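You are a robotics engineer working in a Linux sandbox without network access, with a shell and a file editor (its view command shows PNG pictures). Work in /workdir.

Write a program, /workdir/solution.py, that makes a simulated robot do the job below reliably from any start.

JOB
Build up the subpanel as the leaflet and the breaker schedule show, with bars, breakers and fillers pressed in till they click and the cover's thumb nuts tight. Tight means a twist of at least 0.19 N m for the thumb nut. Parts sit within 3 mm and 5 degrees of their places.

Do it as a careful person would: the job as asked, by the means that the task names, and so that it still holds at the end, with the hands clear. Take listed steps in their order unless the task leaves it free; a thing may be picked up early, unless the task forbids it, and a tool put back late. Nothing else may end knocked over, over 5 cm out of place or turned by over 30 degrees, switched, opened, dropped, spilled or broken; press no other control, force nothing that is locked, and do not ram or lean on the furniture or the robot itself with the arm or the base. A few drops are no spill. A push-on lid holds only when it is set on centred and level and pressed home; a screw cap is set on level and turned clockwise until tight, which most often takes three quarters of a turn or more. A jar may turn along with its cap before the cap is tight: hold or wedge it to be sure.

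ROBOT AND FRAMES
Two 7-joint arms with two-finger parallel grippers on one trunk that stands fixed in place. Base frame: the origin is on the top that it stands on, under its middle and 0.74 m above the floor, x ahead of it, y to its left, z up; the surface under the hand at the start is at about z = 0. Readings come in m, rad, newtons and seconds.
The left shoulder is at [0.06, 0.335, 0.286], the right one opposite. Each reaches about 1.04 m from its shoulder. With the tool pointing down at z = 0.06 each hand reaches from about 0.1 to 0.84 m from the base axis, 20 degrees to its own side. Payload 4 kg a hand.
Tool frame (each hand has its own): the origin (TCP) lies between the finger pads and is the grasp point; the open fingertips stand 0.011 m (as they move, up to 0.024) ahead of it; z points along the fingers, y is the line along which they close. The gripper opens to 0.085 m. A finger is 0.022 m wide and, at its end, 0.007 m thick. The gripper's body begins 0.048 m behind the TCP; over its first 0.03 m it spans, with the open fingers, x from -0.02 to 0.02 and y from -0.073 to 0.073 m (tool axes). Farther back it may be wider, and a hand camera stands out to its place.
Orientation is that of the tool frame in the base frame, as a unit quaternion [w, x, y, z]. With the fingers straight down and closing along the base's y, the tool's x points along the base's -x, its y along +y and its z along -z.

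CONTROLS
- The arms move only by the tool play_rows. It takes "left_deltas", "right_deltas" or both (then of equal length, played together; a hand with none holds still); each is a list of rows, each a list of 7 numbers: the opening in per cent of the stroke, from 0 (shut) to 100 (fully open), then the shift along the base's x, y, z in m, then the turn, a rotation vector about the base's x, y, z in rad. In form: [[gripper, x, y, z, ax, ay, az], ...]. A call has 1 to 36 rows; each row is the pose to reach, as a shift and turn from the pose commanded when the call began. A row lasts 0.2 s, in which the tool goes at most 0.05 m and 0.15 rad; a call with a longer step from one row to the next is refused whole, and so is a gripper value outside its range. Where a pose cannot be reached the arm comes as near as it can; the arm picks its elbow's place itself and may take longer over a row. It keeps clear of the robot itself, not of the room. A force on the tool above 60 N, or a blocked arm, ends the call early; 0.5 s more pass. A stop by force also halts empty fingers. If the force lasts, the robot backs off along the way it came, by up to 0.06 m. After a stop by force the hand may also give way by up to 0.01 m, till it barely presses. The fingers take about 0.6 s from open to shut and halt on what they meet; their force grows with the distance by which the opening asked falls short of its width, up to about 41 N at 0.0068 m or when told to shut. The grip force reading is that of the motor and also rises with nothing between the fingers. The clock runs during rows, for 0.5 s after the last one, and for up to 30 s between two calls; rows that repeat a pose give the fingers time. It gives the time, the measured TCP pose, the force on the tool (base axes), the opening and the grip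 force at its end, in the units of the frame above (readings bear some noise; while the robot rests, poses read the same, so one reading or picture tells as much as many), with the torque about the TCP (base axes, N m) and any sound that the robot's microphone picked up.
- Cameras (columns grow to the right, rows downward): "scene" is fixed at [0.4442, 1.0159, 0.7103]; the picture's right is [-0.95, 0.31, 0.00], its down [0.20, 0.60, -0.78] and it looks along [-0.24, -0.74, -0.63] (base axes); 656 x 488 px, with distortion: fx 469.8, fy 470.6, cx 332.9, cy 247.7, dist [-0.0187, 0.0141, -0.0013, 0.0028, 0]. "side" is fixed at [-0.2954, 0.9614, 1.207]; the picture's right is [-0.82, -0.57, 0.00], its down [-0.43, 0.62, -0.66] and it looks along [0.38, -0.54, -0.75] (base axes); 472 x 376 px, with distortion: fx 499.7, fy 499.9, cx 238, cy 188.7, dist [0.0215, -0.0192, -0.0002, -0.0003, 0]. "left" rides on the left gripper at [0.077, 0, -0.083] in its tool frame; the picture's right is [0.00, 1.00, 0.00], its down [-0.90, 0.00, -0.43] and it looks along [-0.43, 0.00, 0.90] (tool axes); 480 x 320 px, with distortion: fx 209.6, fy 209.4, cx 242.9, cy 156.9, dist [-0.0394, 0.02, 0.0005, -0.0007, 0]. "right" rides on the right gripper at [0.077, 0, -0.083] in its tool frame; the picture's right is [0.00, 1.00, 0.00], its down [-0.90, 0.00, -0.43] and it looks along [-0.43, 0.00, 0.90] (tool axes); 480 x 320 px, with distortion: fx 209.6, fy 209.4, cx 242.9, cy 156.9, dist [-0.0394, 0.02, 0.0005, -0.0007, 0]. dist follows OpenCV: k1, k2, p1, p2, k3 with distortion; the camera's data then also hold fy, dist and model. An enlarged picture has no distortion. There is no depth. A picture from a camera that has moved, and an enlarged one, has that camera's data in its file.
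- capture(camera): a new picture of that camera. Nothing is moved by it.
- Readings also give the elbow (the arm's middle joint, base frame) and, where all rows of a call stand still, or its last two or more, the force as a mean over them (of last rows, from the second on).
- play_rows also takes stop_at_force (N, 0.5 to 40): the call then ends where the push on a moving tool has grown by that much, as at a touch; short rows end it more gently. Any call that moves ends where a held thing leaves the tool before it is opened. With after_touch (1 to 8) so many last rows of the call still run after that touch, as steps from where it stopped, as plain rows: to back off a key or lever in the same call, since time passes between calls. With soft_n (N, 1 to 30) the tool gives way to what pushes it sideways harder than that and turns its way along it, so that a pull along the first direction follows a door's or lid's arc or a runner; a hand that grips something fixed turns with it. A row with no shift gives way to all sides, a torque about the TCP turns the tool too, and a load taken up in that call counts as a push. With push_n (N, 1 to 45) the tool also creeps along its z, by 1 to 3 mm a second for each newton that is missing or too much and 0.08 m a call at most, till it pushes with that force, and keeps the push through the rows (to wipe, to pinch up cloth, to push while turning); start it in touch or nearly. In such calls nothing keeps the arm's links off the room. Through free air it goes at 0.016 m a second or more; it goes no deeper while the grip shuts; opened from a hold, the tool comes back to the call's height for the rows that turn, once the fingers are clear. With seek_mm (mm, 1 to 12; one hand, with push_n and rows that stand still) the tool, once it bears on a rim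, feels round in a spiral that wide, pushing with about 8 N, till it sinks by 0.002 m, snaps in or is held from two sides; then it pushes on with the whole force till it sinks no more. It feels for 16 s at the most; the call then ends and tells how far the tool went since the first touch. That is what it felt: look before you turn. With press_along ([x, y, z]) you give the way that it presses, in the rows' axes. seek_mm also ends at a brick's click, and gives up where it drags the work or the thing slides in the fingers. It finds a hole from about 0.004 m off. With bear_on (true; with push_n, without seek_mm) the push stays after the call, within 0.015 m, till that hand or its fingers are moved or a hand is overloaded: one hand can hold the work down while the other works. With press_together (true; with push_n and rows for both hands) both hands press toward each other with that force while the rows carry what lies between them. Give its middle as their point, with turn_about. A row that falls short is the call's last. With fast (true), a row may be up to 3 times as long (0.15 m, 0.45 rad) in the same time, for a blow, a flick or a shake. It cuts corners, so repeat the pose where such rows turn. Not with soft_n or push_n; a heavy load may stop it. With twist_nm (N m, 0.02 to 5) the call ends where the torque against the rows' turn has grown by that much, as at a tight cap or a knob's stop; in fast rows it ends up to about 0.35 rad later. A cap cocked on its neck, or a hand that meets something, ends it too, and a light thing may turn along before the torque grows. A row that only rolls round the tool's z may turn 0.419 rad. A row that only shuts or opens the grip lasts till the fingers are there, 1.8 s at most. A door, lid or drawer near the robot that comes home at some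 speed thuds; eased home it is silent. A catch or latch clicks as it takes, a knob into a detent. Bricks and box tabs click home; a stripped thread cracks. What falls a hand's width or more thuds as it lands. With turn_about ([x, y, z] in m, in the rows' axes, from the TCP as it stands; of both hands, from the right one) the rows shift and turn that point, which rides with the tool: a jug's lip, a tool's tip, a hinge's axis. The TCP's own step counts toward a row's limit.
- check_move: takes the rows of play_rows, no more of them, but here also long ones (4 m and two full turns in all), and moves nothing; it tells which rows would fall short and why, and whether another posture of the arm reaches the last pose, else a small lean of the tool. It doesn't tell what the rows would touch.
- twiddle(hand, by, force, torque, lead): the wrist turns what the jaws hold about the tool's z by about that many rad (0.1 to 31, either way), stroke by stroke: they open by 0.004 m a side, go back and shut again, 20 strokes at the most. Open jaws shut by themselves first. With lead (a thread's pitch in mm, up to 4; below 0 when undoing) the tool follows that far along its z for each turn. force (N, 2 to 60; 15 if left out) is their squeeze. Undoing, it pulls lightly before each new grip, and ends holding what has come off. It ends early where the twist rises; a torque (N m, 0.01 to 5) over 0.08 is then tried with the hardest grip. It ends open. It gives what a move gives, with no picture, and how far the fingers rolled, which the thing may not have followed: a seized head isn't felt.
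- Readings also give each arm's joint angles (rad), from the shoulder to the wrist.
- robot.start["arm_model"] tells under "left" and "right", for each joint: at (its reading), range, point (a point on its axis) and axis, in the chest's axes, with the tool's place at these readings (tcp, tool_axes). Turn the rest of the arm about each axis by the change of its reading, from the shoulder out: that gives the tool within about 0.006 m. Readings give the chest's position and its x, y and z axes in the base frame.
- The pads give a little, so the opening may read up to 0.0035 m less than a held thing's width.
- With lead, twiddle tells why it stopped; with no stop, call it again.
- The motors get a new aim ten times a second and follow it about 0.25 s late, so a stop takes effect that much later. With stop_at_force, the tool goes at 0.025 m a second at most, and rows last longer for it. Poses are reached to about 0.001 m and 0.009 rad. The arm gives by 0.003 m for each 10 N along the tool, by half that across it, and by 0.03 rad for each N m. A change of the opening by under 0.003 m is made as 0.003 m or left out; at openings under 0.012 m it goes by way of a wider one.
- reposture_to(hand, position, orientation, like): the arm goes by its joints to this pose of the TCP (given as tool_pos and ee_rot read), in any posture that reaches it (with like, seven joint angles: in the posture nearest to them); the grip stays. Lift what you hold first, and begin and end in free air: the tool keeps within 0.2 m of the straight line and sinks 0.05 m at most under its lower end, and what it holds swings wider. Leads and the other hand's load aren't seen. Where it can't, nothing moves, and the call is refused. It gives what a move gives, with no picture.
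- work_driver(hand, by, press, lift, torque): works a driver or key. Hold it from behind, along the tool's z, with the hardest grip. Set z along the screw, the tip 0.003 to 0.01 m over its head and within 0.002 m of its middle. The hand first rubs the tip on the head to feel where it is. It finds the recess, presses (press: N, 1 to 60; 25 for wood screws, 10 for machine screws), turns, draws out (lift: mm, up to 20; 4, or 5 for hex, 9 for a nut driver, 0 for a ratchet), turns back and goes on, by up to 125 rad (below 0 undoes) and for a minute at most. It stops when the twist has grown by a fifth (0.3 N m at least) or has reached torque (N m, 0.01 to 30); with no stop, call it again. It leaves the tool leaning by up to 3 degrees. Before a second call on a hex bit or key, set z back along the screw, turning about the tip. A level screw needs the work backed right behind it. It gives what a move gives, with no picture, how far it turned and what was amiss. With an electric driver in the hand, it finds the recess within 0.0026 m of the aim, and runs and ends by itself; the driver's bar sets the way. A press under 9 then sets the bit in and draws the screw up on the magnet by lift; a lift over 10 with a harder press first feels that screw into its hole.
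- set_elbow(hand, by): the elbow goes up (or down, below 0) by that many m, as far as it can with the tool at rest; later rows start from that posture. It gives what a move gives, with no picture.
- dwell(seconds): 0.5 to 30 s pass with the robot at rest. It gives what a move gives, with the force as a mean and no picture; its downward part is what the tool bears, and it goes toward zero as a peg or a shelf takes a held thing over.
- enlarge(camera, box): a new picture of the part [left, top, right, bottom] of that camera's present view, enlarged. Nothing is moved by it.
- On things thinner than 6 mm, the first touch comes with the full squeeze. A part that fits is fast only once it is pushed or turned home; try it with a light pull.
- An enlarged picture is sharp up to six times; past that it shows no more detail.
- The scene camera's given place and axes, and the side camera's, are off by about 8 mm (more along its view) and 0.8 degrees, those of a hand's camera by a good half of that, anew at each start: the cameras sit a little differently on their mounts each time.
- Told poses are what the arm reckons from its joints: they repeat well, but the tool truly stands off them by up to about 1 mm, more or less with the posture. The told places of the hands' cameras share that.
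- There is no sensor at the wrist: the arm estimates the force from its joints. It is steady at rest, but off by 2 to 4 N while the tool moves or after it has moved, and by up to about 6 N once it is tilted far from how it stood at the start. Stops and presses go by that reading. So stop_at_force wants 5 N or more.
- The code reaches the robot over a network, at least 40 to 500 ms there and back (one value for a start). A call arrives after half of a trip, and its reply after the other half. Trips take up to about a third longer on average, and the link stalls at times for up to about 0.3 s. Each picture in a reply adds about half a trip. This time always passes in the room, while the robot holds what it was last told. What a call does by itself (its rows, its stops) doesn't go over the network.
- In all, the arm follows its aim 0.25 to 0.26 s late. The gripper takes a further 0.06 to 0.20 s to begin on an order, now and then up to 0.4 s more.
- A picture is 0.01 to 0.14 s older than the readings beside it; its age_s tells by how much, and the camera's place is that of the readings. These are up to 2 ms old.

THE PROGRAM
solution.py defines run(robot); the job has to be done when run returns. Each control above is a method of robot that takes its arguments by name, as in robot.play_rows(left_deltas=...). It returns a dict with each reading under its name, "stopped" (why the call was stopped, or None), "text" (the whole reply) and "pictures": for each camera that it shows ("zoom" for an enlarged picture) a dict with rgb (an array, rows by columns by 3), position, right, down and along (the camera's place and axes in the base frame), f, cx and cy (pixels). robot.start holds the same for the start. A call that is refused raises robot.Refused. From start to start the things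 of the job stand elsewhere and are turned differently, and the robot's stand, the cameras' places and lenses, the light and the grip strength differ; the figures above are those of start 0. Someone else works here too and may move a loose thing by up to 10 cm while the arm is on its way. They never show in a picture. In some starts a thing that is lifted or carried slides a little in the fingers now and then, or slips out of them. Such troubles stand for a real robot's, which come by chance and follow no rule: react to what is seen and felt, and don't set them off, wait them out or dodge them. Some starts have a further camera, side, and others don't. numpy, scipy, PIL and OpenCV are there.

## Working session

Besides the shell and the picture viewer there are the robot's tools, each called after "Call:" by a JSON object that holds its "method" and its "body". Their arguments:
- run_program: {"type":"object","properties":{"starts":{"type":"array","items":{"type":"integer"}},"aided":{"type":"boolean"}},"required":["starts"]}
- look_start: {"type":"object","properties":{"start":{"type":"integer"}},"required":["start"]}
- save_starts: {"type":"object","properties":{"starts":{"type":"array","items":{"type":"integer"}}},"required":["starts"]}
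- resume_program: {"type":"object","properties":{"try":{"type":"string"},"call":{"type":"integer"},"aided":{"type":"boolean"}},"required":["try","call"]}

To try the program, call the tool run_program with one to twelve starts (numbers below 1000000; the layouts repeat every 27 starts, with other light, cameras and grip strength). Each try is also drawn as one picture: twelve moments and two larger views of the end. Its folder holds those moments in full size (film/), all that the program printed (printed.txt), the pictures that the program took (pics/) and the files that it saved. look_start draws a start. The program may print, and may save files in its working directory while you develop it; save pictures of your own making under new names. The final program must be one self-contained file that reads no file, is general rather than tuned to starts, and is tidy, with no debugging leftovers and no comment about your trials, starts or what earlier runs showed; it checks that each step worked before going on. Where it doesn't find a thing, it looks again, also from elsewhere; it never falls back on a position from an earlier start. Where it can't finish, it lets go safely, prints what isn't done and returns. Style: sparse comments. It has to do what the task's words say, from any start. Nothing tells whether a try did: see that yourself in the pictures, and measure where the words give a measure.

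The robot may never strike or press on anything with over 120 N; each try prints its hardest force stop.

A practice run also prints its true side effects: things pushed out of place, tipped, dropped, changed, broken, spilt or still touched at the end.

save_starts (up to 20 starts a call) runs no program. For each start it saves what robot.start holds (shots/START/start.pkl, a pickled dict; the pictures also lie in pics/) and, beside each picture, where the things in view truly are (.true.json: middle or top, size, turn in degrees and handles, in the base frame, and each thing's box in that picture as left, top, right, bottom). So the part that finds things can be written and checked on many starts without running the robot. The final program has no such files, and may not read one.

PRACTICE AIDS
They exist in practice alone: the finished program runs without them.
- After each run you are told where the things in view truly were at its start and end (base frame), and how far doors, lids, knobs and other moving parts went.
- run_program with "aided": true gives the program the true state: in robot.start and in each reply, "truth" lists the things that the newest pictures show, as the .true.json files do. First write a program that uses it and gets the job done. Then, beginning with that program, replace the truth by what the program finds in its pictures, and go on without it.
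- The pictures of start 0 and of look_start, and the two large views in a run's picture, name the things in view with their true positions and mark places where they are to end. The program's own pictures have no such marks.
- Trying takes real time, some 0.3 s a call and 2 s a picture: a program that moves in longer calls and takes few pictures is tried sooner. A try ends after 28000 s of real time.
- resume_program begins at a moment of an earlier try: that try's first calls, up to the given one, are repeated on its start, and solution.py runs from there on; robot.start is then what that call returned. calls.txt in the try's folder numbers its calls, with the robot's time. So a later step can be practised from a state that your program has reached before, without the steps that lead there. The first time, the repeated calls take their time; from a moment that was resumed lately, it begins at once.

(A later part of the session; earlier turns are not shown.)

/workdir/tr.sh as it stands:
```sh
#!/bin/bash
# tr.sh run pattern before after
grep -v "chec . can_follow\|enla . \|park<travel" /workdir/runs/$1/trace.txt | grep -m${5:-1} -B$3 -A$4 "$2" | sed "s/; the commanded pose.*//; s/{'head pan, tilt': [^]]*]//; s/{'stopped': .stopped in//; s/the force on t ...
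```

Call:
{"method": "run_program", "body": {"starts": [190,191,193,196,199,201,202,205,208,209,211,212], "aided": true}}

```text
start 190: the program ran to its end; ended at 2078 s after 799 calls; force stops 0; side effects: none; picture: runs/038_start190/film.png
truly, at the start (base frame, m): cable entry middle [0.214, 0.184, 0.017], turned -180.0 degrees; cable entry middle [0.172, 0.271, 0.017], turned 20.0 degrees; subpanel cover middle [0.406, 0.214, 0.016], turned 178.0 degrees; double breaker middle [0.144, -0.221, 0.025], turned 124.0 degrees; single breaker middle [0.094, -0.436, 0.012], turned 99.0 degrees; single breaker middle [0.292, -0.347, 0.012], turned 70.0 degrees; single breaker middle [0.254, -0.511, 0.012], turned 25.0 degrees; single breaker middle [0.514, -0.383, 0.012], turned -126.0 degrees; double breaker middle [0.452, -0.291, 0.036], turned -90.0 degrees; single breaker middle [0.566, -0.488, 0.012], turned 89.0 degrees; single breaker middle [0.496, -0.033, 0.012], turned 151.0 degrees; neutral bar middle [0.106, 0.067, 0.007], turned 54.0 degrees; ground bar middle [0.105, -0.06, 0.007], turned -149.0 degrees; filler plate middle [0.385, -0.41, 0.012], turned 3.0 degrees; thumb nut middle [0.489, -0.186, 0.008], turned -28.0 degrees; filler plate middle [0.412, -0.474, 0.012], turned -72.0 degrees
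truly, at the end (base frame, m): cable entry middle [0.423, -0.03, 0.044], turned 90.0 degrees; cable entry middle [0.424, -0.13, 0.044], turned -90.0 degrees; subpanel cover middle [0.32, -0.081, 0.077], turned 90.0 degrees; double breaker middle [0.359, -0.029, 0.051], turned -90.0 degrees; single breaker middle [0.359, -0.067, 0.051], turned -90.0 degrees; single breaker middle [0.281, -0.042, 0.051], turned -90.0 degrees; single breaker middle [0.359, -0.118, 0.051], turned -90.0 degrees; single breaker middle [0.281, -0.143, 0.051], turned -90.0 degrees; double breaker middle [0.281, -0.08, 0.051], turned 90.0 degrees; single breaker middle [0.281, -0.118, 0.051], turned -90.0 degrees; single breaker middle [0.359, -0.093, 0.051], turned -90.0 degrees; neutral bar middle [0.32, 0.018, 0.015], turned -90.0 degrees; ground bar middle [0.32, -0.178, 0.015], turned -90.0 degrees; filler plate middle [0.359, -0.144, 0.07], turned -90.0 degrees; thumb nut middle [0.32, 0.041, 0.071], turned 35.0 degrees; filler plate middle [0.281, -0.017, 0.07], turned 90.0 degrees
Trouble with the ground bar: the fingers missed the ground bar
Trouble with the 60 A breaker: the 60 A breaker slipped out of the fingers
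Trouble with the 30 A breaker: the 30 A breaker slipped out of the fingers
Trouble with the 20 A breaker: the 20 A breaker slipped out of the fingers
Trouble with the 20 A breaker: the 20 A breaker slipped out of the fingers
The subpanel is built up.

start 191: the program ran to its end; ended at 2295 s after 814 calls; force stops 0; side effects: none; picture: runs/038_start191/film.png
truly, at the start (base frame, m): cable entry middle [0.283, 0.05, 0.017], turned -165.0 degrees; cable entry middle [0.079, -0.161, 0.017], turned -77.0 degrees; subpanel cover middle [0.386, -0.112, 0.016], turned -180.0 degrees; double breaker middle [0.365, -0.858, 0.025], turned 150.0 degrees; single breaker middle [0.415, -0.632, 0.012], turned 68.0 degrees; single breaker middle [0.488, -0.309, 0.012], turned 41.0 degrees; single breaker middle [0.533, -0.809, 0.012], turned 139.0 degrees; single breaker middle [0.231, -0.753, 0.012], turned -96.0 degrees; double breaker middle [0.543, -0.668, 0.025], turned -109.0 degrees; single breaker middle [0.484, -0.495, 0.012], turned -1.0 degrees; single breaker middle [0.077, -0.536, 0.012], turned 66.0 degrees; neutral bar middle [0.178, 0.038, 0.007], turned 125.0 degrees; ground bar middle [0.155, -0.324, 0.007], turned 6.0 degrees; filler plate middle [0.306, -0.617, 0.012], turned -118.0 degrees; thumb nut middle [0.514, -0.588, 0.008], turned 132.0 degrees; filler plate middle [0.118, -0.83, 0.012], turned -145.0 degrees
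truly, at the end (base frame, m): cable entry middle [0.423, -0.43, 0.044], turned 90.0 degrees; cable entry middle [0.424, -0.33, 0.044], turned 90.0 degrees; subpanel cover middle [0.32, -0.379, 0.077], turned 90.0 degrees; double breaker middle [0.359, -0.329, 0.051], turned -90.0 degrees; single breaker middle [0.359, -0.367, 0.051], turned -90.0 degrees; single breaker middle [0.281, -0.342, 0.051], turned 90.0 degrees; single breaker middle [0.359, -0.418, 0.051], turned -90.0 degrees; single breaker middle [0.281, -0.443, 0.051], turned -91.0 degrees; double breaker middle [0.281, -0.38, 0.051], turned -90.0 degrees; single breaker middle [0.281, -0.418, 0.051], turned -90.0 degrees; single breaker middle [0.359, -0.393, 0.051], turned -90.0 degrees; neutral bar middle [0.32, -0.282, 0.015], turned -90.0 degrees; ground bar middle [0.32, -0.478, 0.015], turned -90.0 degrees; filler plate middle [0.359, -0.443, 0.07], turned 90.0 degrees; thumb nut middle [0.32, -0.259, 0.071], turned 154.0 degrees; filler plate middle [0.281, -0.316, 0.07], turned 90.0 degrees
The subpanel is built up.

start 193: the program ran to its end; ended at 2211 s after 921 calls; force stops 0; side effects: none; picture: runs/038_start193/film.png
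truly, at the start (base frame, m): cable entry middle [0.074, -0.116, 0.017], turned -57.0 degrees; cable entry middle [0.161, -0.264, 0.017], turned 75.0 degrees; subpanel cover middle [0.371, -0.223, 0.016], turned -93.0 degrees; double breaker middle [0.323, -0.71, 0.025], turned -74.0 degrees; single breaker middle [0.065, -0.894, 0.012], turned 93.0 degrees; single breaker middle [0.212, -0.86, 0.012], turned -5.0 degrees; single breaker middle [0.602, -0.877, 0.012], turned 62.0 degrees; single breaker middle [0.046, -0.671, 0.012], turned -19.0 degrees; double breaker middle [0.486, -0.804, 0.036], turned -98.0 degrees; single breaker middle [0.41, -0.919, 0.012], turned -35.0 degrees; single breaker middle [0.478, -0.549, 0.012], turned 158.0 degrees; neutral bar middle [0.151, -0.478, 0.007], turned -9.0 degrees; ground bar middle [0.163, -0.652, 0.007], turned -9.0 degrees; filler plate middle [0.472, -0.651, 0.012], turned 131.0 degrees; thumb nut middle [0.383, -0.808, 0.008], turned 5.0 degrees; filler plate middle [0.31, -0.798, 0.012], turned 178.0 degrees
truly, at the end (base frame, m): cable entry middle [0.424, -0.58, 0.044], turned 90.0 degrees; cable entry middle [0.424, -0.48, 0.044], turned -90.0 degrees; subpanel cover middle [0.319, -0.53, 0.077], turned -90.0 degrees; double breaker middle [0.359, -0.479, 0.051], turned -90.0 degrees; single breaker middle [0.281, -0.568, 0.051], turned -90.0 degrees; single breaker middle [0.281, -0.593, 0.051], turned -90.0 degrees; single breaker middle [0.359, -0.568, 0.051], turned 90.0 degrees; single breaker middle [0.281, -0.492, 0.051], turned -90.0 degrees; double breaker middle [0.281, -0.53, 0.051], turned 90.0 degrees; single breaker middle [0.359, -0.517, 0.051], turned -90.0 degrees; single breaker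 middle [0.359, -0.543, 0.051], turned -90.0 degrees; neutral bar middle [0.32, -0.432, 0.015], turned 90.0 degrees; ground bar middle [0.32, -0.628, 0.015], turned -90.0 degrees; filler plate middle [0.359, -0.593, 0.07], turned -90.0 degrees; thumb nut middle [0.32, -0.409, 0.071], turned -176.0 degrees; filler plate middle [0.28, -0.467, 0.07], turned 90.0 degrees
Trouble with the cable entry: the cable entry slipped out of the fingers
Trouble with the cable entry: the cable entry slipped out of the fingers
Trouble with the cable entry: it is not as it seemed from afar
Trouble with the 20 A breaker: the 20 A breaker slipped out of the fingers
Trouble with the 10 A breaker: the 10 A breaker slipped out of the fingers
Trouble with the 10 A breaker: the 10 A breaker slipped out of the fingers
Trouble with the 15 A breaker: the 15 A breaker slipped out of the fingers
Trouble with the 20 A breaker: the 20 A breaker slipped out of the fingers
The subpanel is built up.

start 196: the program ran to its end; ended at 1944 s after 781 calls; force stops 0; side effects: none; picture: runs/038_start196/film.png
truly, at the start (base frame, m): cable entry middle [0.233, 0.578, 0.017], turned -21.0 degrees; cable entry middle [0.206, 0.314, 0.017], turned -136.0 degrees; subpanel cover middle [0.402, 0.406, 0.016], turned 178.0 degrees; double breaker middle [0.331, -0.208, 0.025], turned 89.0 degrees; single breaker middle [0.113, -0.108, 0.012], turned 54.0 degrees; single breaker middle [0.463, -0.367, 0.012], turned 119.0 degrees; single breaker middle [0.32, -0.089, 0.012], turned -118.0 degrees; single breaker middle [0.477, 0.077, 0.012], turned -35.0 degrees; double breaker middle [0.442, -0.18, 0.025], turned -31.0 degrees; single breaker middle [0.327, -0.324, 0.012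], turned -112.0 degrees; single breaker middle [0.483, -0.074, 0.012], turned 134.0 degrees; neutral bar middle [0.056, 0.199, 0.007], turned -103.0 degrees; ground bar middle [0.153, 0.152, 0.007], turned 19.0 degrees; filler plate middle [0.245, -0.206, 0.012], turned 126.0 degrees; thumb nut middle [0.086, -0.251, 0.008], turned 22.0 degrees; filler plate middle [0.55, -0.218, 0.012], turned -127.0 degrees
truly, at the end (base frame, m): cable entry middle [0.424, 0.07, 0.044], turned 90.0 degrees; cable entry middle [0.424, 0.17, 0.044], turned 90.0 degrees; subpanel cover middle [0.32, 0.121, 0.077], turned -90.0 degrees; double breaker middle [0.359, 0.171, 0.051], turned -90.0 degrees; single breaker middle [0.359, 0.133, 0.051], turned -90.0 degrees; single breaker middle [0.281, 0.056, 0.051], turned 90.0 degrees; single breaker middle [0.359, 0.082, 0.051], turned -90.0 degrees; single breaker middle [0.281, 0.158, 0.051], turned -90.0 degrees; double breaker middle [0.281, 0.12, 0.051], turned -90.0 degrees; single breaker middle [0.281, 0.082, 0.051], turned -90.0 degrees; single breaker middle [0.359, 0.107, 0.051], turned -90.0 degrees; neutral bar middle [0.32, 0.218, 0.015], turned -90.0 degrees; ground bar middle [0.32, 0.022, 0.015], turned -90.0 degrees; filler plate middle [0.359, 0.057, 0.07], turned -90.0 degrees; thumb nut middle [0.32, 0.241, 0.071], turned -14.0 degrees; filler plate middle [0.281, 0.184, 0.07], turned 90.0 degrees
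Trouble with the 30 A breaker: the fingers missed the 30 A breaker
The subpanel is built up.

start 199: the program ran to its end; ended at 2745 s after 1185 calls; force stops 0; side effects: none; picture: runs/038_start199/film.png
truly, at the start (base frame, m): cable entry middle [0.141, -0.073, 0.017], turned -23.0 degrees; cable entry middle [0.095, -0.247, 0.017], turned -8.0 degrees; subpanel cover middle [0.297, -0.234, 0.016], turned -175.0 degrees; double breaker middle [0.39, -0.626, 0.025], turned 162.0 degrees; single breaker middle [0.035, -0.721, 0.012], turned -27.0 degrees; single breaker middle [0.36, -0.508, 0.012], turned 47.0 degrees; single breaker middle [0.163, -0.952, 0.012], turned 96.0 degrees; single breaker middle [-0.012, -0.843, 0.012], turned -124.0 degrees; double breaker middle [0.276, -0.914, 0.025], turned -120.0 degrees; single breaker middle [0.027, -0.985, 0.012], turned 176.0 degrees; single breaker middle [0.382, -0.778, 0.012], turned 91.0 degrees; neutral bar middle [0.07, -0.491, 0.007], turned -172.0 degrees; ground bar middle [0.259, -0.807, 0.007], turned 115.0 degrees; filler plate middle [0.317, -1.006, 0.012], turned 79.0 degrees; thumb nut middle [0.042, -0.603, 0.008], turned 83.0 degrees; filler plate middle [0.213, -0.714, 0.012], turned -113.0 degrees
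truly, at the end (base frame, m): cable entry middle [0.324, -0.48, 0.044], turned 90.0 degrees; cable entry middle [0.324, -0.58, 0.044], turned 90.0 degrees; subpanel cover middle [0.22, -0.531, 0.077], turned 90.0 degrees; double breaker middle [0.259, -0.479, 0.051], turned -90.0 degrees; single breaker middle [0.259, -0.517, 0.051], turned -90.0 degrees; single breaker middle [0.259, -0.543, 0.051], turned -90.0 degrees; single breaker middle [0.259, -0.568, 0.051], turned -90.0 degrees; single breaker middle [0.181, -0.593, 0.051], turned 90.0 degrees; double breaker middle [0.181, -0.53, 0.051], turned -90.0 degrees; single breaker middle [0.181, -0.568, 0.051], turned 90.0 degrees; single breaker middle [0.181, -0.492, 0.051], turned -90.0 degrees; neutral bar middle [0.22, -0.432, 0.015], turned -90.0 degrees; filler plate middle [0.182, -0.467, 0.07], turned -90.0 degrees; thumb nut middle [0.22, -0.409, 0.071], turned 49.0 degrees; filler plate middle [0.259, -0.594, 0.07], turned -89.0 degrees; thumb nut middle [0.22, -0.651, 0.071], turned -163.0 degrees
Trouble with the cable entry: the cable entry slipped out of the fingers
Trouble with the cable entry: the cable entry slipped out of the fingers
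Trouble with the 30 A breaker: the 30 A breaker slipped out of the fingers
The subpanel is built up.

start 201: the program ran to its end; ended at 2402 s after 915 calls; force stops 0; side effects: none; picture: runs/038_start201/film.png
truly, at the start (base frame, m): cable entry middle [0.228, -0.054, 0.017], turned 34.0 degrees; cable entry middle [0.165, -0.149, 0.017], turned 115.0 degrees; subpanel cover middle [0.42, -0.048, 0.016], turned 87.0 degrees; double breaker middle [0.157, -0.638, 0.025], turned -67.0 degrees; single breaker middle [0.484, -0.492, 0.012], turned 79.0 degrees; single breaker middle [0.502, -0.257, 0.012], turned -35.0 degrees; single breaker middle [0.329, -0.751, 0.012], turned -34.0 degrees; single breaker middle [0.076, -0.831, 0.012], turned -28.0 degrees; double breaker middle [0.487, -0.612, 0.025], turned -43.0 degrees; single breaker middle [0.469, -0.855, 0.012], turned 165.0 degrees; single breaker middle [0.479, -0.367, 0.012], turned 124.0 degrees; neutral bar middle [0.143, -0.261, 0.007], turned 165.0 degrees; ground bar middle [0.301, -0.595, 0.007], turned 21.0 degrees; filler plate middle [0.129, -0.464, 0.012], turned -145.0 degrees; thumb nut middle [0.349, -0.859, 0.008], turned -155.0 degrees; filler plate middle [0.233, -0.812, 0.012], turned 159.0 degrees
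truly, at the end (base frame, m): cable entry middle [0.424, -0.33, 0.044], turned -90.0 degrees; cable entry middle [0.424, -0.43, 0.044], turned -90.0 degrees; subpanel cover middle [0.32, -0.38, 0.077], turned -90.0 degrees; double breaker middle [0.359, -0.329, 0.051], turned -90.0 degrees; single breaker middle [0.359, -0.367, 0.051], turned -90.0 degrees; single breaker middle [0.359, -0.393, 0.051], turned -90.0 degrees; single breaker middle [0.359, -0.418, 0.051], turned -90.0 degrees; single breaker middle [0.281, -0.443, 0.051], turned -91.0 degrees; double breaker middle [0.281, -0.38, 0.051], turned -90.0 degrees; single breaker middle [0.281, -0.418, 0.051], turned -90.0 degrees; single breaker middle [0.281, -0.342, 0.051], turned -90.0 degrees; neutral bar middle [0.32, -0.282, 0.015], turned 90.0 degrees; ground bar middle [0.32, -0.478, 0.015], turned -90.0 degrees; filler plate middle [0.359, -0.443, 0.07], turned 90.0 degrees; thumb nut middle [0.32, -0.501, 0.071], turned -11.0 degrees; filler plate middle [0.281, -0.316, 0.07], turned -90.0 degrees
Trouble with the cable entry: the cable entry slipped out of the fingers
Trouble with the 20 A breaker: the 20 A breaker slipped out of the fingers
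Trouble with the 20 A breaker: the 20 A breaker slipped out of the fingers
Trouble with the 20 A breaker: the 20 A breaker slipped out of the fingers
The subpanel is built up.

start 202: the program ran to its end; ended at 2085 s after 770 calls; force stops 0; side effects: none; picture: runs/038_start202/film.png
truly, at the start (base frame, m): cable entry middle [0.387, 0.309, 0.017], turned 39.0 degrees; cable entry middle [0.475, 0.215, 0.017], turned -169.0 degrees; subpanel cover middle [0.391, 0.468, 0.016], turned 172.0 degrees; double breaker middle [0.463, -0.073, 0.025], turned 112.0 degrees; single breaker middle [0.372, -0.292, 0.012], turned 88.0 degrees; single breaker middle [0.179, -0.169, 0.012], turned -155.0 degrees; single breaker middle [0.26, -0.127, 0.012], turned -174.0 degrees; single breaker middle [0.367, -0.187, 0.012], turned 2.0 degrees; double breaker middle [0.457, -0.378, 0.025], turned 72.0 degrees; single breaker middle [0.58, -0.245, 0.012], turned 33.0 degrees; single breaker middle [0.351, -0.052, 0.012], turned -169.0 degrees; neutral bar middle [0.192, 0.293, 0.007], turned 150.0 degrees; ground bar middle [0.116, 0.073, 0.007], turned 166.0 degrees; filler plate middle [0.281, -0.29, 0.012], turned 71.0 degrees; thumb nut middle [0.449, -0.257, 0.008], turned 133.0 degrees; filler plate middle [0.19, -0.341, 0.012], turned 146.0 degrees
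truly, at the end (base frame, m): cable entry middle [0.423, 0.07, 0.044], turned -90.0 degrees; cable entry middle [0.423, 0.17, 0.044], turned 90.0 degrees; subpanel cover middle [0.319, 0.121, 0.077], turned -90.0 degrees; double breaker middle [0.359, 0.171, 0.051], turned -90.0 degrees; single breaker middle [0.359, 0.133, 0.051], turned -90.0 degrees; single breaker middle [0.359, 0.107, 0.051], turned -90.0 degrees; single breaker middle [0.359, 0.082, 0.051], turned -90.0 degrees; single breaker middle [0.281, 0.057, 0.051], turned 90.0 degrees; double breaker middle [0.281, 0.12, 0.051], turned -90.0 degrees; single breaker middle [0.281, 0.082, 0.051], turned -90.0 degrees; single breaker middle [0.281, 0.158, 0.051], turned -90.0 degrees; neutral bar middle [0.32, 0.218, 0.015], turned -90.0 degrees; ground bar middle [0.32, 0.022, 0.015], turned -90.0 degrees; filler plate middle [0.281, 0.185, 0.07], turned -90.0 degrees; thumb nut middle [0.32, -0.001, 0.071], turned -173.0 degrees; filler plate middle [0.358, 0.057, 0.07], turned -90.0 degrees
Trouble with the 15 A breaker: the 15 A breaker slipped out of the fingers
Trouble with the 15 A breaker: the 15 A breaker slipped out of the fingers
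Trouble with the 20 A breaker: the 20 A breaker slipped out of the fingers
The subpanel is built up.

start 205: the program ran to its end; ended at 2333 s after 967 calls; force stops 0; side effects: none; picture: runs/038_start205/film.png
truly, at the start (base frame, m): cable entry middle [0.185, -0.189, 0.017], turned -108.0 degrees; cable entry middle [0.153, -0.354, 0.017], turned -25.0 degrees; subpanel cover middle [0.403, -0.305, 0.016], turned 84.0 degrees; double breaker middle [0.539, -0.916, 0.025], turned -43.0 degrees; single breaker middle [0.498, -0.784, 0.012], turned -86.0 degrees; single breaker middle [0.041, -0.913, 0.012], turned -151.0 degrees; single breaker middle [0.022, -0.799, 0.012], turned 79.0 degrees; single breaker middle [0.219, -0.844, 0.012], turned 119.0 degrees; double breaker middle [0.421, -1.011, 0.025], turned 74.0 degrees; single breaker middle [0.337, -0.792, 0.012], turned -58.0 degrees; single breaker middle [0.213, -0.765, 0.012], turned -74.0 degrees; neutral bar middle [0.11, -0.466, 0.007], turned -81.0 degrees; ground bar middle [0.114, -0.582, 0.007], turned -174.0 degrees; filler plate middle [0.293, -0.911, 0.012], turned 34.0 degrees; thumb nut middle [0.241, -1.024, 0.008], turned 40.0 degrees; filler plate middle [0.449, -0.918, 0.012], turned 168.0 degrees
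truly, at the end (base frame, m): cable entry middle [0.424, -0.63, 0.044], turned 90.0 degrees; cable entry middle [0.423, -0.53, 0.044], turned 90.0 degrees; subpanel cover middle [0.319, -0.579, 0.077], turned -90.0 degrees; double breaker middle [0.359, -0.529, 0.051], turned -90.0 degrees; single breaker middle [0.359, -0.567, 0.051], turned -90.0 degrees; single breaker middle [0.281, -0.643, 0.051], turned 90.0 degrees; single breaker middle [0.359, -0.618, 0.051], turned -90.0 degrees; single breaker middle [0.281, -0.542, 0.051], turned 90.0 degrees; double breaker middle [0.281, -0.58, 0.051], turned -90.0 degrees; single breaker middle [0.281, -0.618, 0.051], turned 90.0 degrees; single breaker middle [0.359, -0.593, 0.051], turned -90.0 degrees; neutral bar middle [0.32, -0.482, 0.015], turned -90.0 degrees; ground bar middle [0.32, -0.678, 0.015], turned -90.0 degrees; filler plate middle [0.358, -0.643, 0.07], turned -90.0 degrees; thumb nut middle [0.32, -0.701, 0.071], turned -25.0 degrees; filler plate middle [0.28, -0.516, 0.07], turned 90.0 degrees
Trouble with the 15 A breaker: the 15 A breaker slipped out of the fingers
Trouble with the 20 A breaker: the 20 A breaker slipped out of the fingers
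Trouble: the right arm was stopped: stopped in row 2 (right hand): the held thing left the tool; the commanded pose is now the measured one
Trouble with the 20 A breaker: the 20 A breaker slipped out of the fingers
The subpanel is built up.

start 208: the program ran to its end; ended at 2082 s after 896 calls; force stops 0; side effects: none; picture: runs/038_start208/film.png
truly, at the start (base frame, m): cable entry middle [0.246, -0.08, 0.017], turned -106.0 degrees; cable entry middle [0.058, -0.507, 0.017], turned 152.0 degrees; subpanel cover middle [0.345, -0.262, 0.016], turned -179.0 degrees; double breaker middle [0.402, -0.76, 0.025], turned -89.0 degrees; single breaker middle [0.44, -0.642, 0.012], turned -16.0 degrees; single breaker middle [-0.014, -0.686, 0.012], turned -101.0 degrees; single breaker middle [0.092, -0.888, 0.012], turned -156.0 degrees; single breaker middle [0.206, -0.74, 0.012], turned 137.0 degrees; double breaker middle [0.482, -0.903, 0.025], turned 139.0 degrees; single breaker middle [0.206, -1.038, 0.012], turned 96.0 degrees; single breaker middle [0.439, -0.444, 0.012], turned -165.0 degrees; neutral bar middle [0.101, -0.156, 0.007], turned -122.0 degrees; ground bar middle [0.393, -0.641, 0.007], turned 7.0 degrees; filler plate middle [0.11, -0.756, 0.012], turned -67.0 degrees; thumb nut middle [0.094, -0.561, 0.008], turned -65.0 degrees; filler plate middle [0.21, -0.89, 0.012], turned 29.0 degrees
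truly, at the end (base frame, m): cable entry middle [0.374, -0.58, 0.044], turned 90.0 degrees; cable entry middle [0.373, -0.48, 0.044], turned -90.0 degrees; subpanel cover middle [0.27, -0.53, 0.077], turned 90.0 degrees; double breaker middle [0.309, -0.479, 0.051], turned -90.0 degrees; single breaker middle [0.309, -0.517, 0.051], turned -90.0 degrees; single breaker middle [0.231, -0.594, 0.051], turned 90.0 degrees; single breaker middle [0.309, -0.568, 0.051], turned -90.0 degrees; single breaker middle [0.309, -0.543, 0.051], turned -90.0 degrees; double breaker middle [0.231, -0.53, 0.051], turned -90.0 degrees; single breaker middle [0.231, -0.568, 0.051], turned 90.0 degrees; single breaker middle [0.231, -0.492, 0.051], turned -90.0 degrees; neutral bar middle [0.27, -0.432, 0.015], turned 90.0 degrees; ground bar middle [0.27, -0.628, 0.015], turned -90.0 degrees; filler plate middle [0.309, -0.593, 0.07], turned 90.0 degrees; thumb nut middle [0.27, -0.409, 0.071], turned 77.0 degrees; filler plate middle [0.231, -0.466, 0.07], turned -90.0 degrees
Trouble with the 15 A breaker: the fingers missed the 15 A breaker
The subpanel is built up.

start 209: the program ran to its end; ended at 1797 s after 702 calls; force stops 0; side effects: none; picture: runs/038_start209/film.png
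truly, at the start (base frame, m): cable entry middle [0.145, -0.234, 0.017], turned -166.0 degrees; cable entry middle [0.203, 0.038, 0.017], turned 54.0 degrees; subpanel cover middle [0.395, -0.005, 0.016], turned -177.0 degrees; double breaker middle [0.278, -0.487, 0.025], turned 178.0 degrees; single breaker middle [0.085, -0.705, 0.012], turned -140.0 degrees; single breaker middle [0.065, -0.493, 0.012], turned -165.0 degrees; single breaker middle [0.491, -0.354, 0.012], turned -168.0 degrees; single breaker middle [0.309, -0.666, 0.012], turned -153.0 degrees; double breaker middle [0.42, -0.591, 0.025], turned 162.0 degrees; single breaker middle [0.435, -0.683, 0.036], turned -78.0 degrees; single breaker middle [0.481, -0.465, 0.012], turned 132.0 degrees; neutral bar middle [0.179, -0.08, 0.007], turned 58.0 degrees; ground bar middle [0.253, -0.582, 0.007], turned -94.0 degrees; filler plate middle [0.527, -0.692, 0.012], turned 137.0 degrees; thumb nut middle [0.202, -0.725, 0.008], turned -154.0 degrees; filler plate middle [0.565, -0.579, 0.012], turned -92.0 degrees
truly, at the end (base frame, m): cable entry middle [0.424, -0.23, 0.044], turned 90.0 degrees; cable entry middle [0.424, -0.33, 0.044], turned -90.0 degrees; subpanel cover middle [0.319, -0.279, 0.077], turned 90.0 degrees; double breaker middle [0.359, -0.229, 0.051], turned -90.0 degrees; single breaker middle [0.281, -0.318, 0.051], turned -90.0 degrees; single breaker middle [0.281, -0.242, 0.051], turned -90.0 degrees; single breaker middle [0.359, -0.318, 0.051], turned -90.0 degrees; single breaker middle [0.281, -0.344, 0.051], turned 90.0 degrees; double breaker middle [0.281, -0.28, 0.051], turned 90.0 degrees; single breaker middle [0.359, -0.267, 0.051], turned 90.0 degrees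; single breaker middle [0.359, -0.293, 0.051], turned -90.0 degrees; neutral bar middle [0.32, -0.182, 0.015], turned -90.0 degrees; ground bar middle [0.32, -0.378, 0.015], turned 90.0 degrees; filler plate middle [0.28, -0.216, 0.07], turned -89.0 degrees; thumb nut middle [0.32, -0.401, 0.071], turned 20.0 degrees; filler plate middle [0.358, -0.343, 0.07], turned 90.0 degrees
The subpanel is built up.

start 211: the program ran to its end; ended at 899 s after 313 calls; force stops 0; side effects: none; picture: runs/038_start211/film.png
truly, at the start (base frame, m): cable entry middle [0.133, -0.098, 0.017], turned -48.0 degrees; cable entry middle [0.196, -0.337, 0.017], turned 81.0 degrees; subpanel cover middle [0.4, -0.1, 0.016], turned 177.0 degrees; double breaker middle [0.505, -0.702, 0.025], turned 81.0 degrees; single breaker middle [0.469, -0.871, 0.012], turned 177.0 degrees; single breaker middle [0.508, -0.53, 0.012], turned 17.0 degrees; single breaker middle [0.071, -0.719, 0.012], turned -6.0 degrees; single breaker middle [0.243, -0.589, 0.012], turned -91.0 degrees; double breaker middle [0.389, -0.604, 0.025], turned -85.0 degrees; single breaker middle [0.345, -0.726, 0.012], turned -64.0 degrees; single breaker middle [0.482, -0.31, 0.012], turned 16.0 degrees; neutral bar middle [0.145, -0.211, 0.007], turned -126.0 degrees; ground bar middle [0.145, -0.331, 0.007], turned 2.0 degrees; filler plate middle [0.171, -0.765, 0.012], turned -116.0 degrees; thumb nut middle [0.088, -0.443, 0.008], turned -48.0 degrees; filler plate middle [0.363, -0.843, 0.012], turned -115.0 degrees
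truly, at the end (base frame, m): cable entry middle [0.424, -0.33, 0.044], turned 90.0 degrees; cable entry middle [0.188, -0.441, 0.007], turned -153.0 degrees; subpanel cover middle [0.4, -0.1, 0.016], turned 177.0 degrees; double breaker middle [0.505, -0.702, 0.025], turned 81.0 degrees; single breaker middle [0.469, -0.871, 0.012], turned 177.0 degrees; single breaker middle [0.508, -0.53, 0.012], turned 17.0 degrees; single breaker middle [0.071, -0.719, 0.012], turned -6.0 degrees; single breaker middle [0.243, -0.589, 0.012], turned -91.0 degrees; double breaker middle [0.389, -0.604, 0.025], turned -85.0 degrees; single breaker middle [0.345, -0.726, 0.012], turned -64.0 degrees; single breaker middle [0.482, -0.31, 0.012], turned 16.0 degrees; neutral bar middle [0.145, -0.211, 0.007], turned -126.0 degrees; ground bar middle [0.145, -0.331, 0.007], turned 2.0 degrees; filler plate middle [0.171, -0.765, 0.012], turned -116.0 degrees; thumb nut middle [0.088, -0.443, 0.008], turned -48.0 degrees; filler plate middle [0.363, -0.843, 0.012], turned -115.0 degrees
Trouble with the cable entry: the cable entry slipped out of the fingers
Trouble with the cable entry: the cable entry slipped out of the fingers
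Trouble: the left arm was stopped: stopped in row 1 (left hand): the held thing left the tool; the commanded pose is now the measured one
Trouble with the cable entry: there is no way to take the cable entry
Trouble with the cable entry: there is no way to take the cable entry
Trouble with the cable entry: there is no way to take the cable entry
Trouble with the cable entry: there is no way to take the cable entry
Trouble with the cable entry: there is no way to take the cable entry
Trouble with the cable entry: there is no way to take the cable entry
Trouble with the cable entry: there is no way to take the cable entry
Not done: cable entry, neutral bar, ground bar, 60 A breaker, 15 A breaker, 20 A breaker, 10 A breaker, 20 A breaker, 30 A breaker, 15 A breaker, 20 A breaker, cover, filler, filler, thumb nut, thumb nut

start 212: the program ran to its end; ended at 2098 s after 843 calls; force stops 0; side effects: none; picture: runs/038_start212/film.png
truly, at the start (base frame, m): cable entry middle [0.197, 0.351, 0.017], turned -129.0 degrees; cable entry middle [0.101, 0.048, 0.017], turned -125.0 degrees; subpanel cover middle [0.396, 0.294, 0.016], turned -176.0 degrees; double breaker middle [0.117, -0.151, 0.025], turned 32.0 degrees; single breaker middle [0.127, -0.033, 0.012], turned 83.0 degrees; single breaker middle [0.448, -0.247, 0.012], turned 91.0 degrees; single breaker middle [0.355, -0.28, 0.012], turned 161.0 degrees; single breaker middle [0.359, -0.449, 0.012], turned -9.0 degrees; double breaker middle [0.55, -0.292, 0.025], turned -114.0 degrees; single breaker middle [0.505, -0.415, 0.012], turned -121.0 degrees; single breaker middle [0.466, -0.171, 0.012], turned -100.0 degrees; neutral bar middle [0.163, 0.243, 0.007], turned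 -69.0 degrees; ground bar middle [0.158, 0.1, 0.007], turned 11.0 degrees; filler plate middle [0.293, -0.164, 0.012], turned 54.0 degrees; thumb nut middle [0.194, -0.283, 0.008], turned 168.0 degrees; filler plate middle [0.166, -0.426, 0.012], turned -17.0 degrees
truly, at the end (base frame, m): cable entry middle [0.424, -0.03, 0.044], turned 90.0 degrees; cable entry middle [0.424, 0.07, 0.044], turned 90.0 degrees; subpanel cover middle [0.32, 0.021, 0.077], turned 90.0 degrees; double breaker middle [0.359, 0.071, 0.051], turned -90.0 degrees; single breaker middle [0.359, 0.033, 0.051], turned -90.0 degrees; single breaker middle [0.281, 0.058, 0.051], turned -90.0 degrees; single breaker middle [0.359, -0.018, 0.051], turned -90.0 degrees; single breaker middle [0.281, -0.043, 0.051], turned -90.0 degrees; double breaker middle [0.281, 0.02, 0.051], turned -90.0 degrees; single breaker middle [0.281, -0.018, 0.051], turned -90.0 degrees; single breaker middle [0.359, 0.007, 0.051], turned -90.0 degrees; neutral bar middle [0.32, 0.118, 0.015], turned -90.0 degrees; ground bar middle [0.32, -0.078, 0.015], turned -90.0 degrees; filler plate middle [0.359, -0.043, 0.07], turned 90.0 degrees; thumb nut middle [0.32, 0.141, 0.071], turned -57.0 degrees; thumb nut middle [0.32, -0.101, 0.071], turned -57.0 degrees
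The subpanel is built up.
```

```bash
cd /workdir; for d in runs/038_*; do echo $d snaps $(grep -o "snap" <(grep heard $d/trace.txt) | wc -l) pops $(grep -o "pop" <(grep heard $d/trace.txt) | wc -l) tamp $(grep -c "tamp" $d/trace.txt) $(grep -E "cpu|real" $d/trace.txt | tr '\n' ' '); done; ./tr.sh 038_start211 "STEP 1 " 0 90 | cut -c1-170
```

```text
runs/038_start190 snaps 12 pops 0 tamp 0 cpu 222 real 1998 1081
runs/038_start191 snaps 13 pops 1 tamp 8 cpu 206 real 2100 1155
runs/038_start193 snaps 12 pops 0 tamp 0 cpu 239 real 2132 1141
runs/038_start196 snaps 12 pops 0 tamp 0 cpu 234 real 2021 998
runs/038_start199 snaps 12 pops 0 tamp 0 cpu 329 real 2455 1304
runs/038_start201 snaps 12 pops 0 tamp 0 cpu 269 real 2275 1193
runs/038_start202 snaps 12 pops 0 tamp 0 cpu 243 real 2130 1077
runs/038_start205 snaps 12 pops 0 tamp 0 cpu 276 real 2234 1185
runs/038_start208 snaps 12 pops 0 tamp 0 cpu 247 real 2137 1086
runs/038_start209 snaps 13 pops 1 tamp 0 cpu 206 real 1912 963
runs/038_start211 snaps 0 pops 0 tamp 0 cpu 322 real 1587 404
runs/038_start212 snaps 12 pops 0 tamp 0 cpu 196 real 2002 1109
 STEP 1 cable entry
286 767s play r travel<view_from<look p[ 313.4 -412.5 305.3] F[ 1. 1. -1.] w18.9 
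287 769s play r set_grip<view_from<look p[ 313.6 -412.3 305. ] F[ 1. 0. -1.] w85.1 
 choose there is no way to take the cable entry
 PRINT Trouble with the cable entry: there is no way to take the cable entry
289 779s play r travel<view_from<look p[ 278.7 -437.8 317.5] F[ 0. -0. -0.] w85.1 
291 784s play r travel<view_from<look p[ 279.1 -440.9 317.6] F[-1. -0. -0.] w85.1 
 stock missing {} [('ca', 188, -440, 6, 1.74)]
 choose there is no way to take the cable entry
 PRINT Trouble with the cable entry: there is no way to take the cable entry
293 801s play r travel<view_from<look p[ 279.4 -438.8 318.1] F[-0. -1. 1.] w85.1 
295 806s play r travel<view_from<look p[ 278.8 -441.3 317.4] F[ 1. -1. 0.] w85.1 
 stock missing {} [('ca', 188, -440, 6, 1.73)]
 choose there is no way to take the cable entry
 PRINT Trouble with the cable entry: there is no way to take the cable entry
297 819s play r travel<view_from<look p[ 279.7 -438.8 317.3] F[ 2. -0. -1.] w85.1 
299 824s play r travel<view_from<look p[ 279. -441.3 317.5] F[ 0. -0. 1.] w85.1 
 stock missing {} [('ca', 188, -440, 6, 1.74)]
 choose there is no way to take the cable entry
 PRINT Trouble with the cable entry: there is no way to take the cable entry
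301 837s play r travel<view_from<look p[ 280. -438.9 317.2] F[ 1. -1. 0.] w85.1 
303 842s play r travel<view_from<look p[ 278.9 -441.4 318. ] F[ 0. -1. -0.] w85.1 
 stock missing {} [('ca', 188, -440, 7, 1.75)]
 choose there is no way to take the cable entry
 PRINT Trouble with the cable entry: there is no way to take the cable entry
305 856s play r travel<view_from<look p[ 279.9 -439. 317.6] F[-0. -2. 1.] w85.1 
307 861s play r travel<view_from<look p[ 278.8 -441.3 316.8] F[ 2. -1. 0.] w85.1 
 stock missing {} [('ca', 188, -440, 6, 1.74)]
 choose there is no way to take the cable entry
 PRINT Trouble with the cable entry: there is no way to take the cable entry
309 879s play r travel<view_from<look p[ 279.7 -439. 317.7] F[ 0. -0. 0.] w85.1 
311 884s play r travel<view_from<look p[ 279.2 -441.7 317.6] F[ 0. -0. -0.] w85.1 
 stock missing {} [('ca', 188, -440, 7, 1.77)]
 choose there is no way to take the cable entry
 PRINT Trouble with the cable entry: there is no way to take the cable entry
313 899s play r travel<park p[ 116.3 -654.7 300.1] F[ 0. 0. -1.] w85.1 
 PRINT Not done: cable entry, neutral bar, ground bar, 60 A breaker, 15 A breaker, 20 A breaker, 10 A breaker, 20 A breaker, 30 A breaker, 15 A breaker, 20 A breaker, cov
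 cpu 322
 real 1587 404
```

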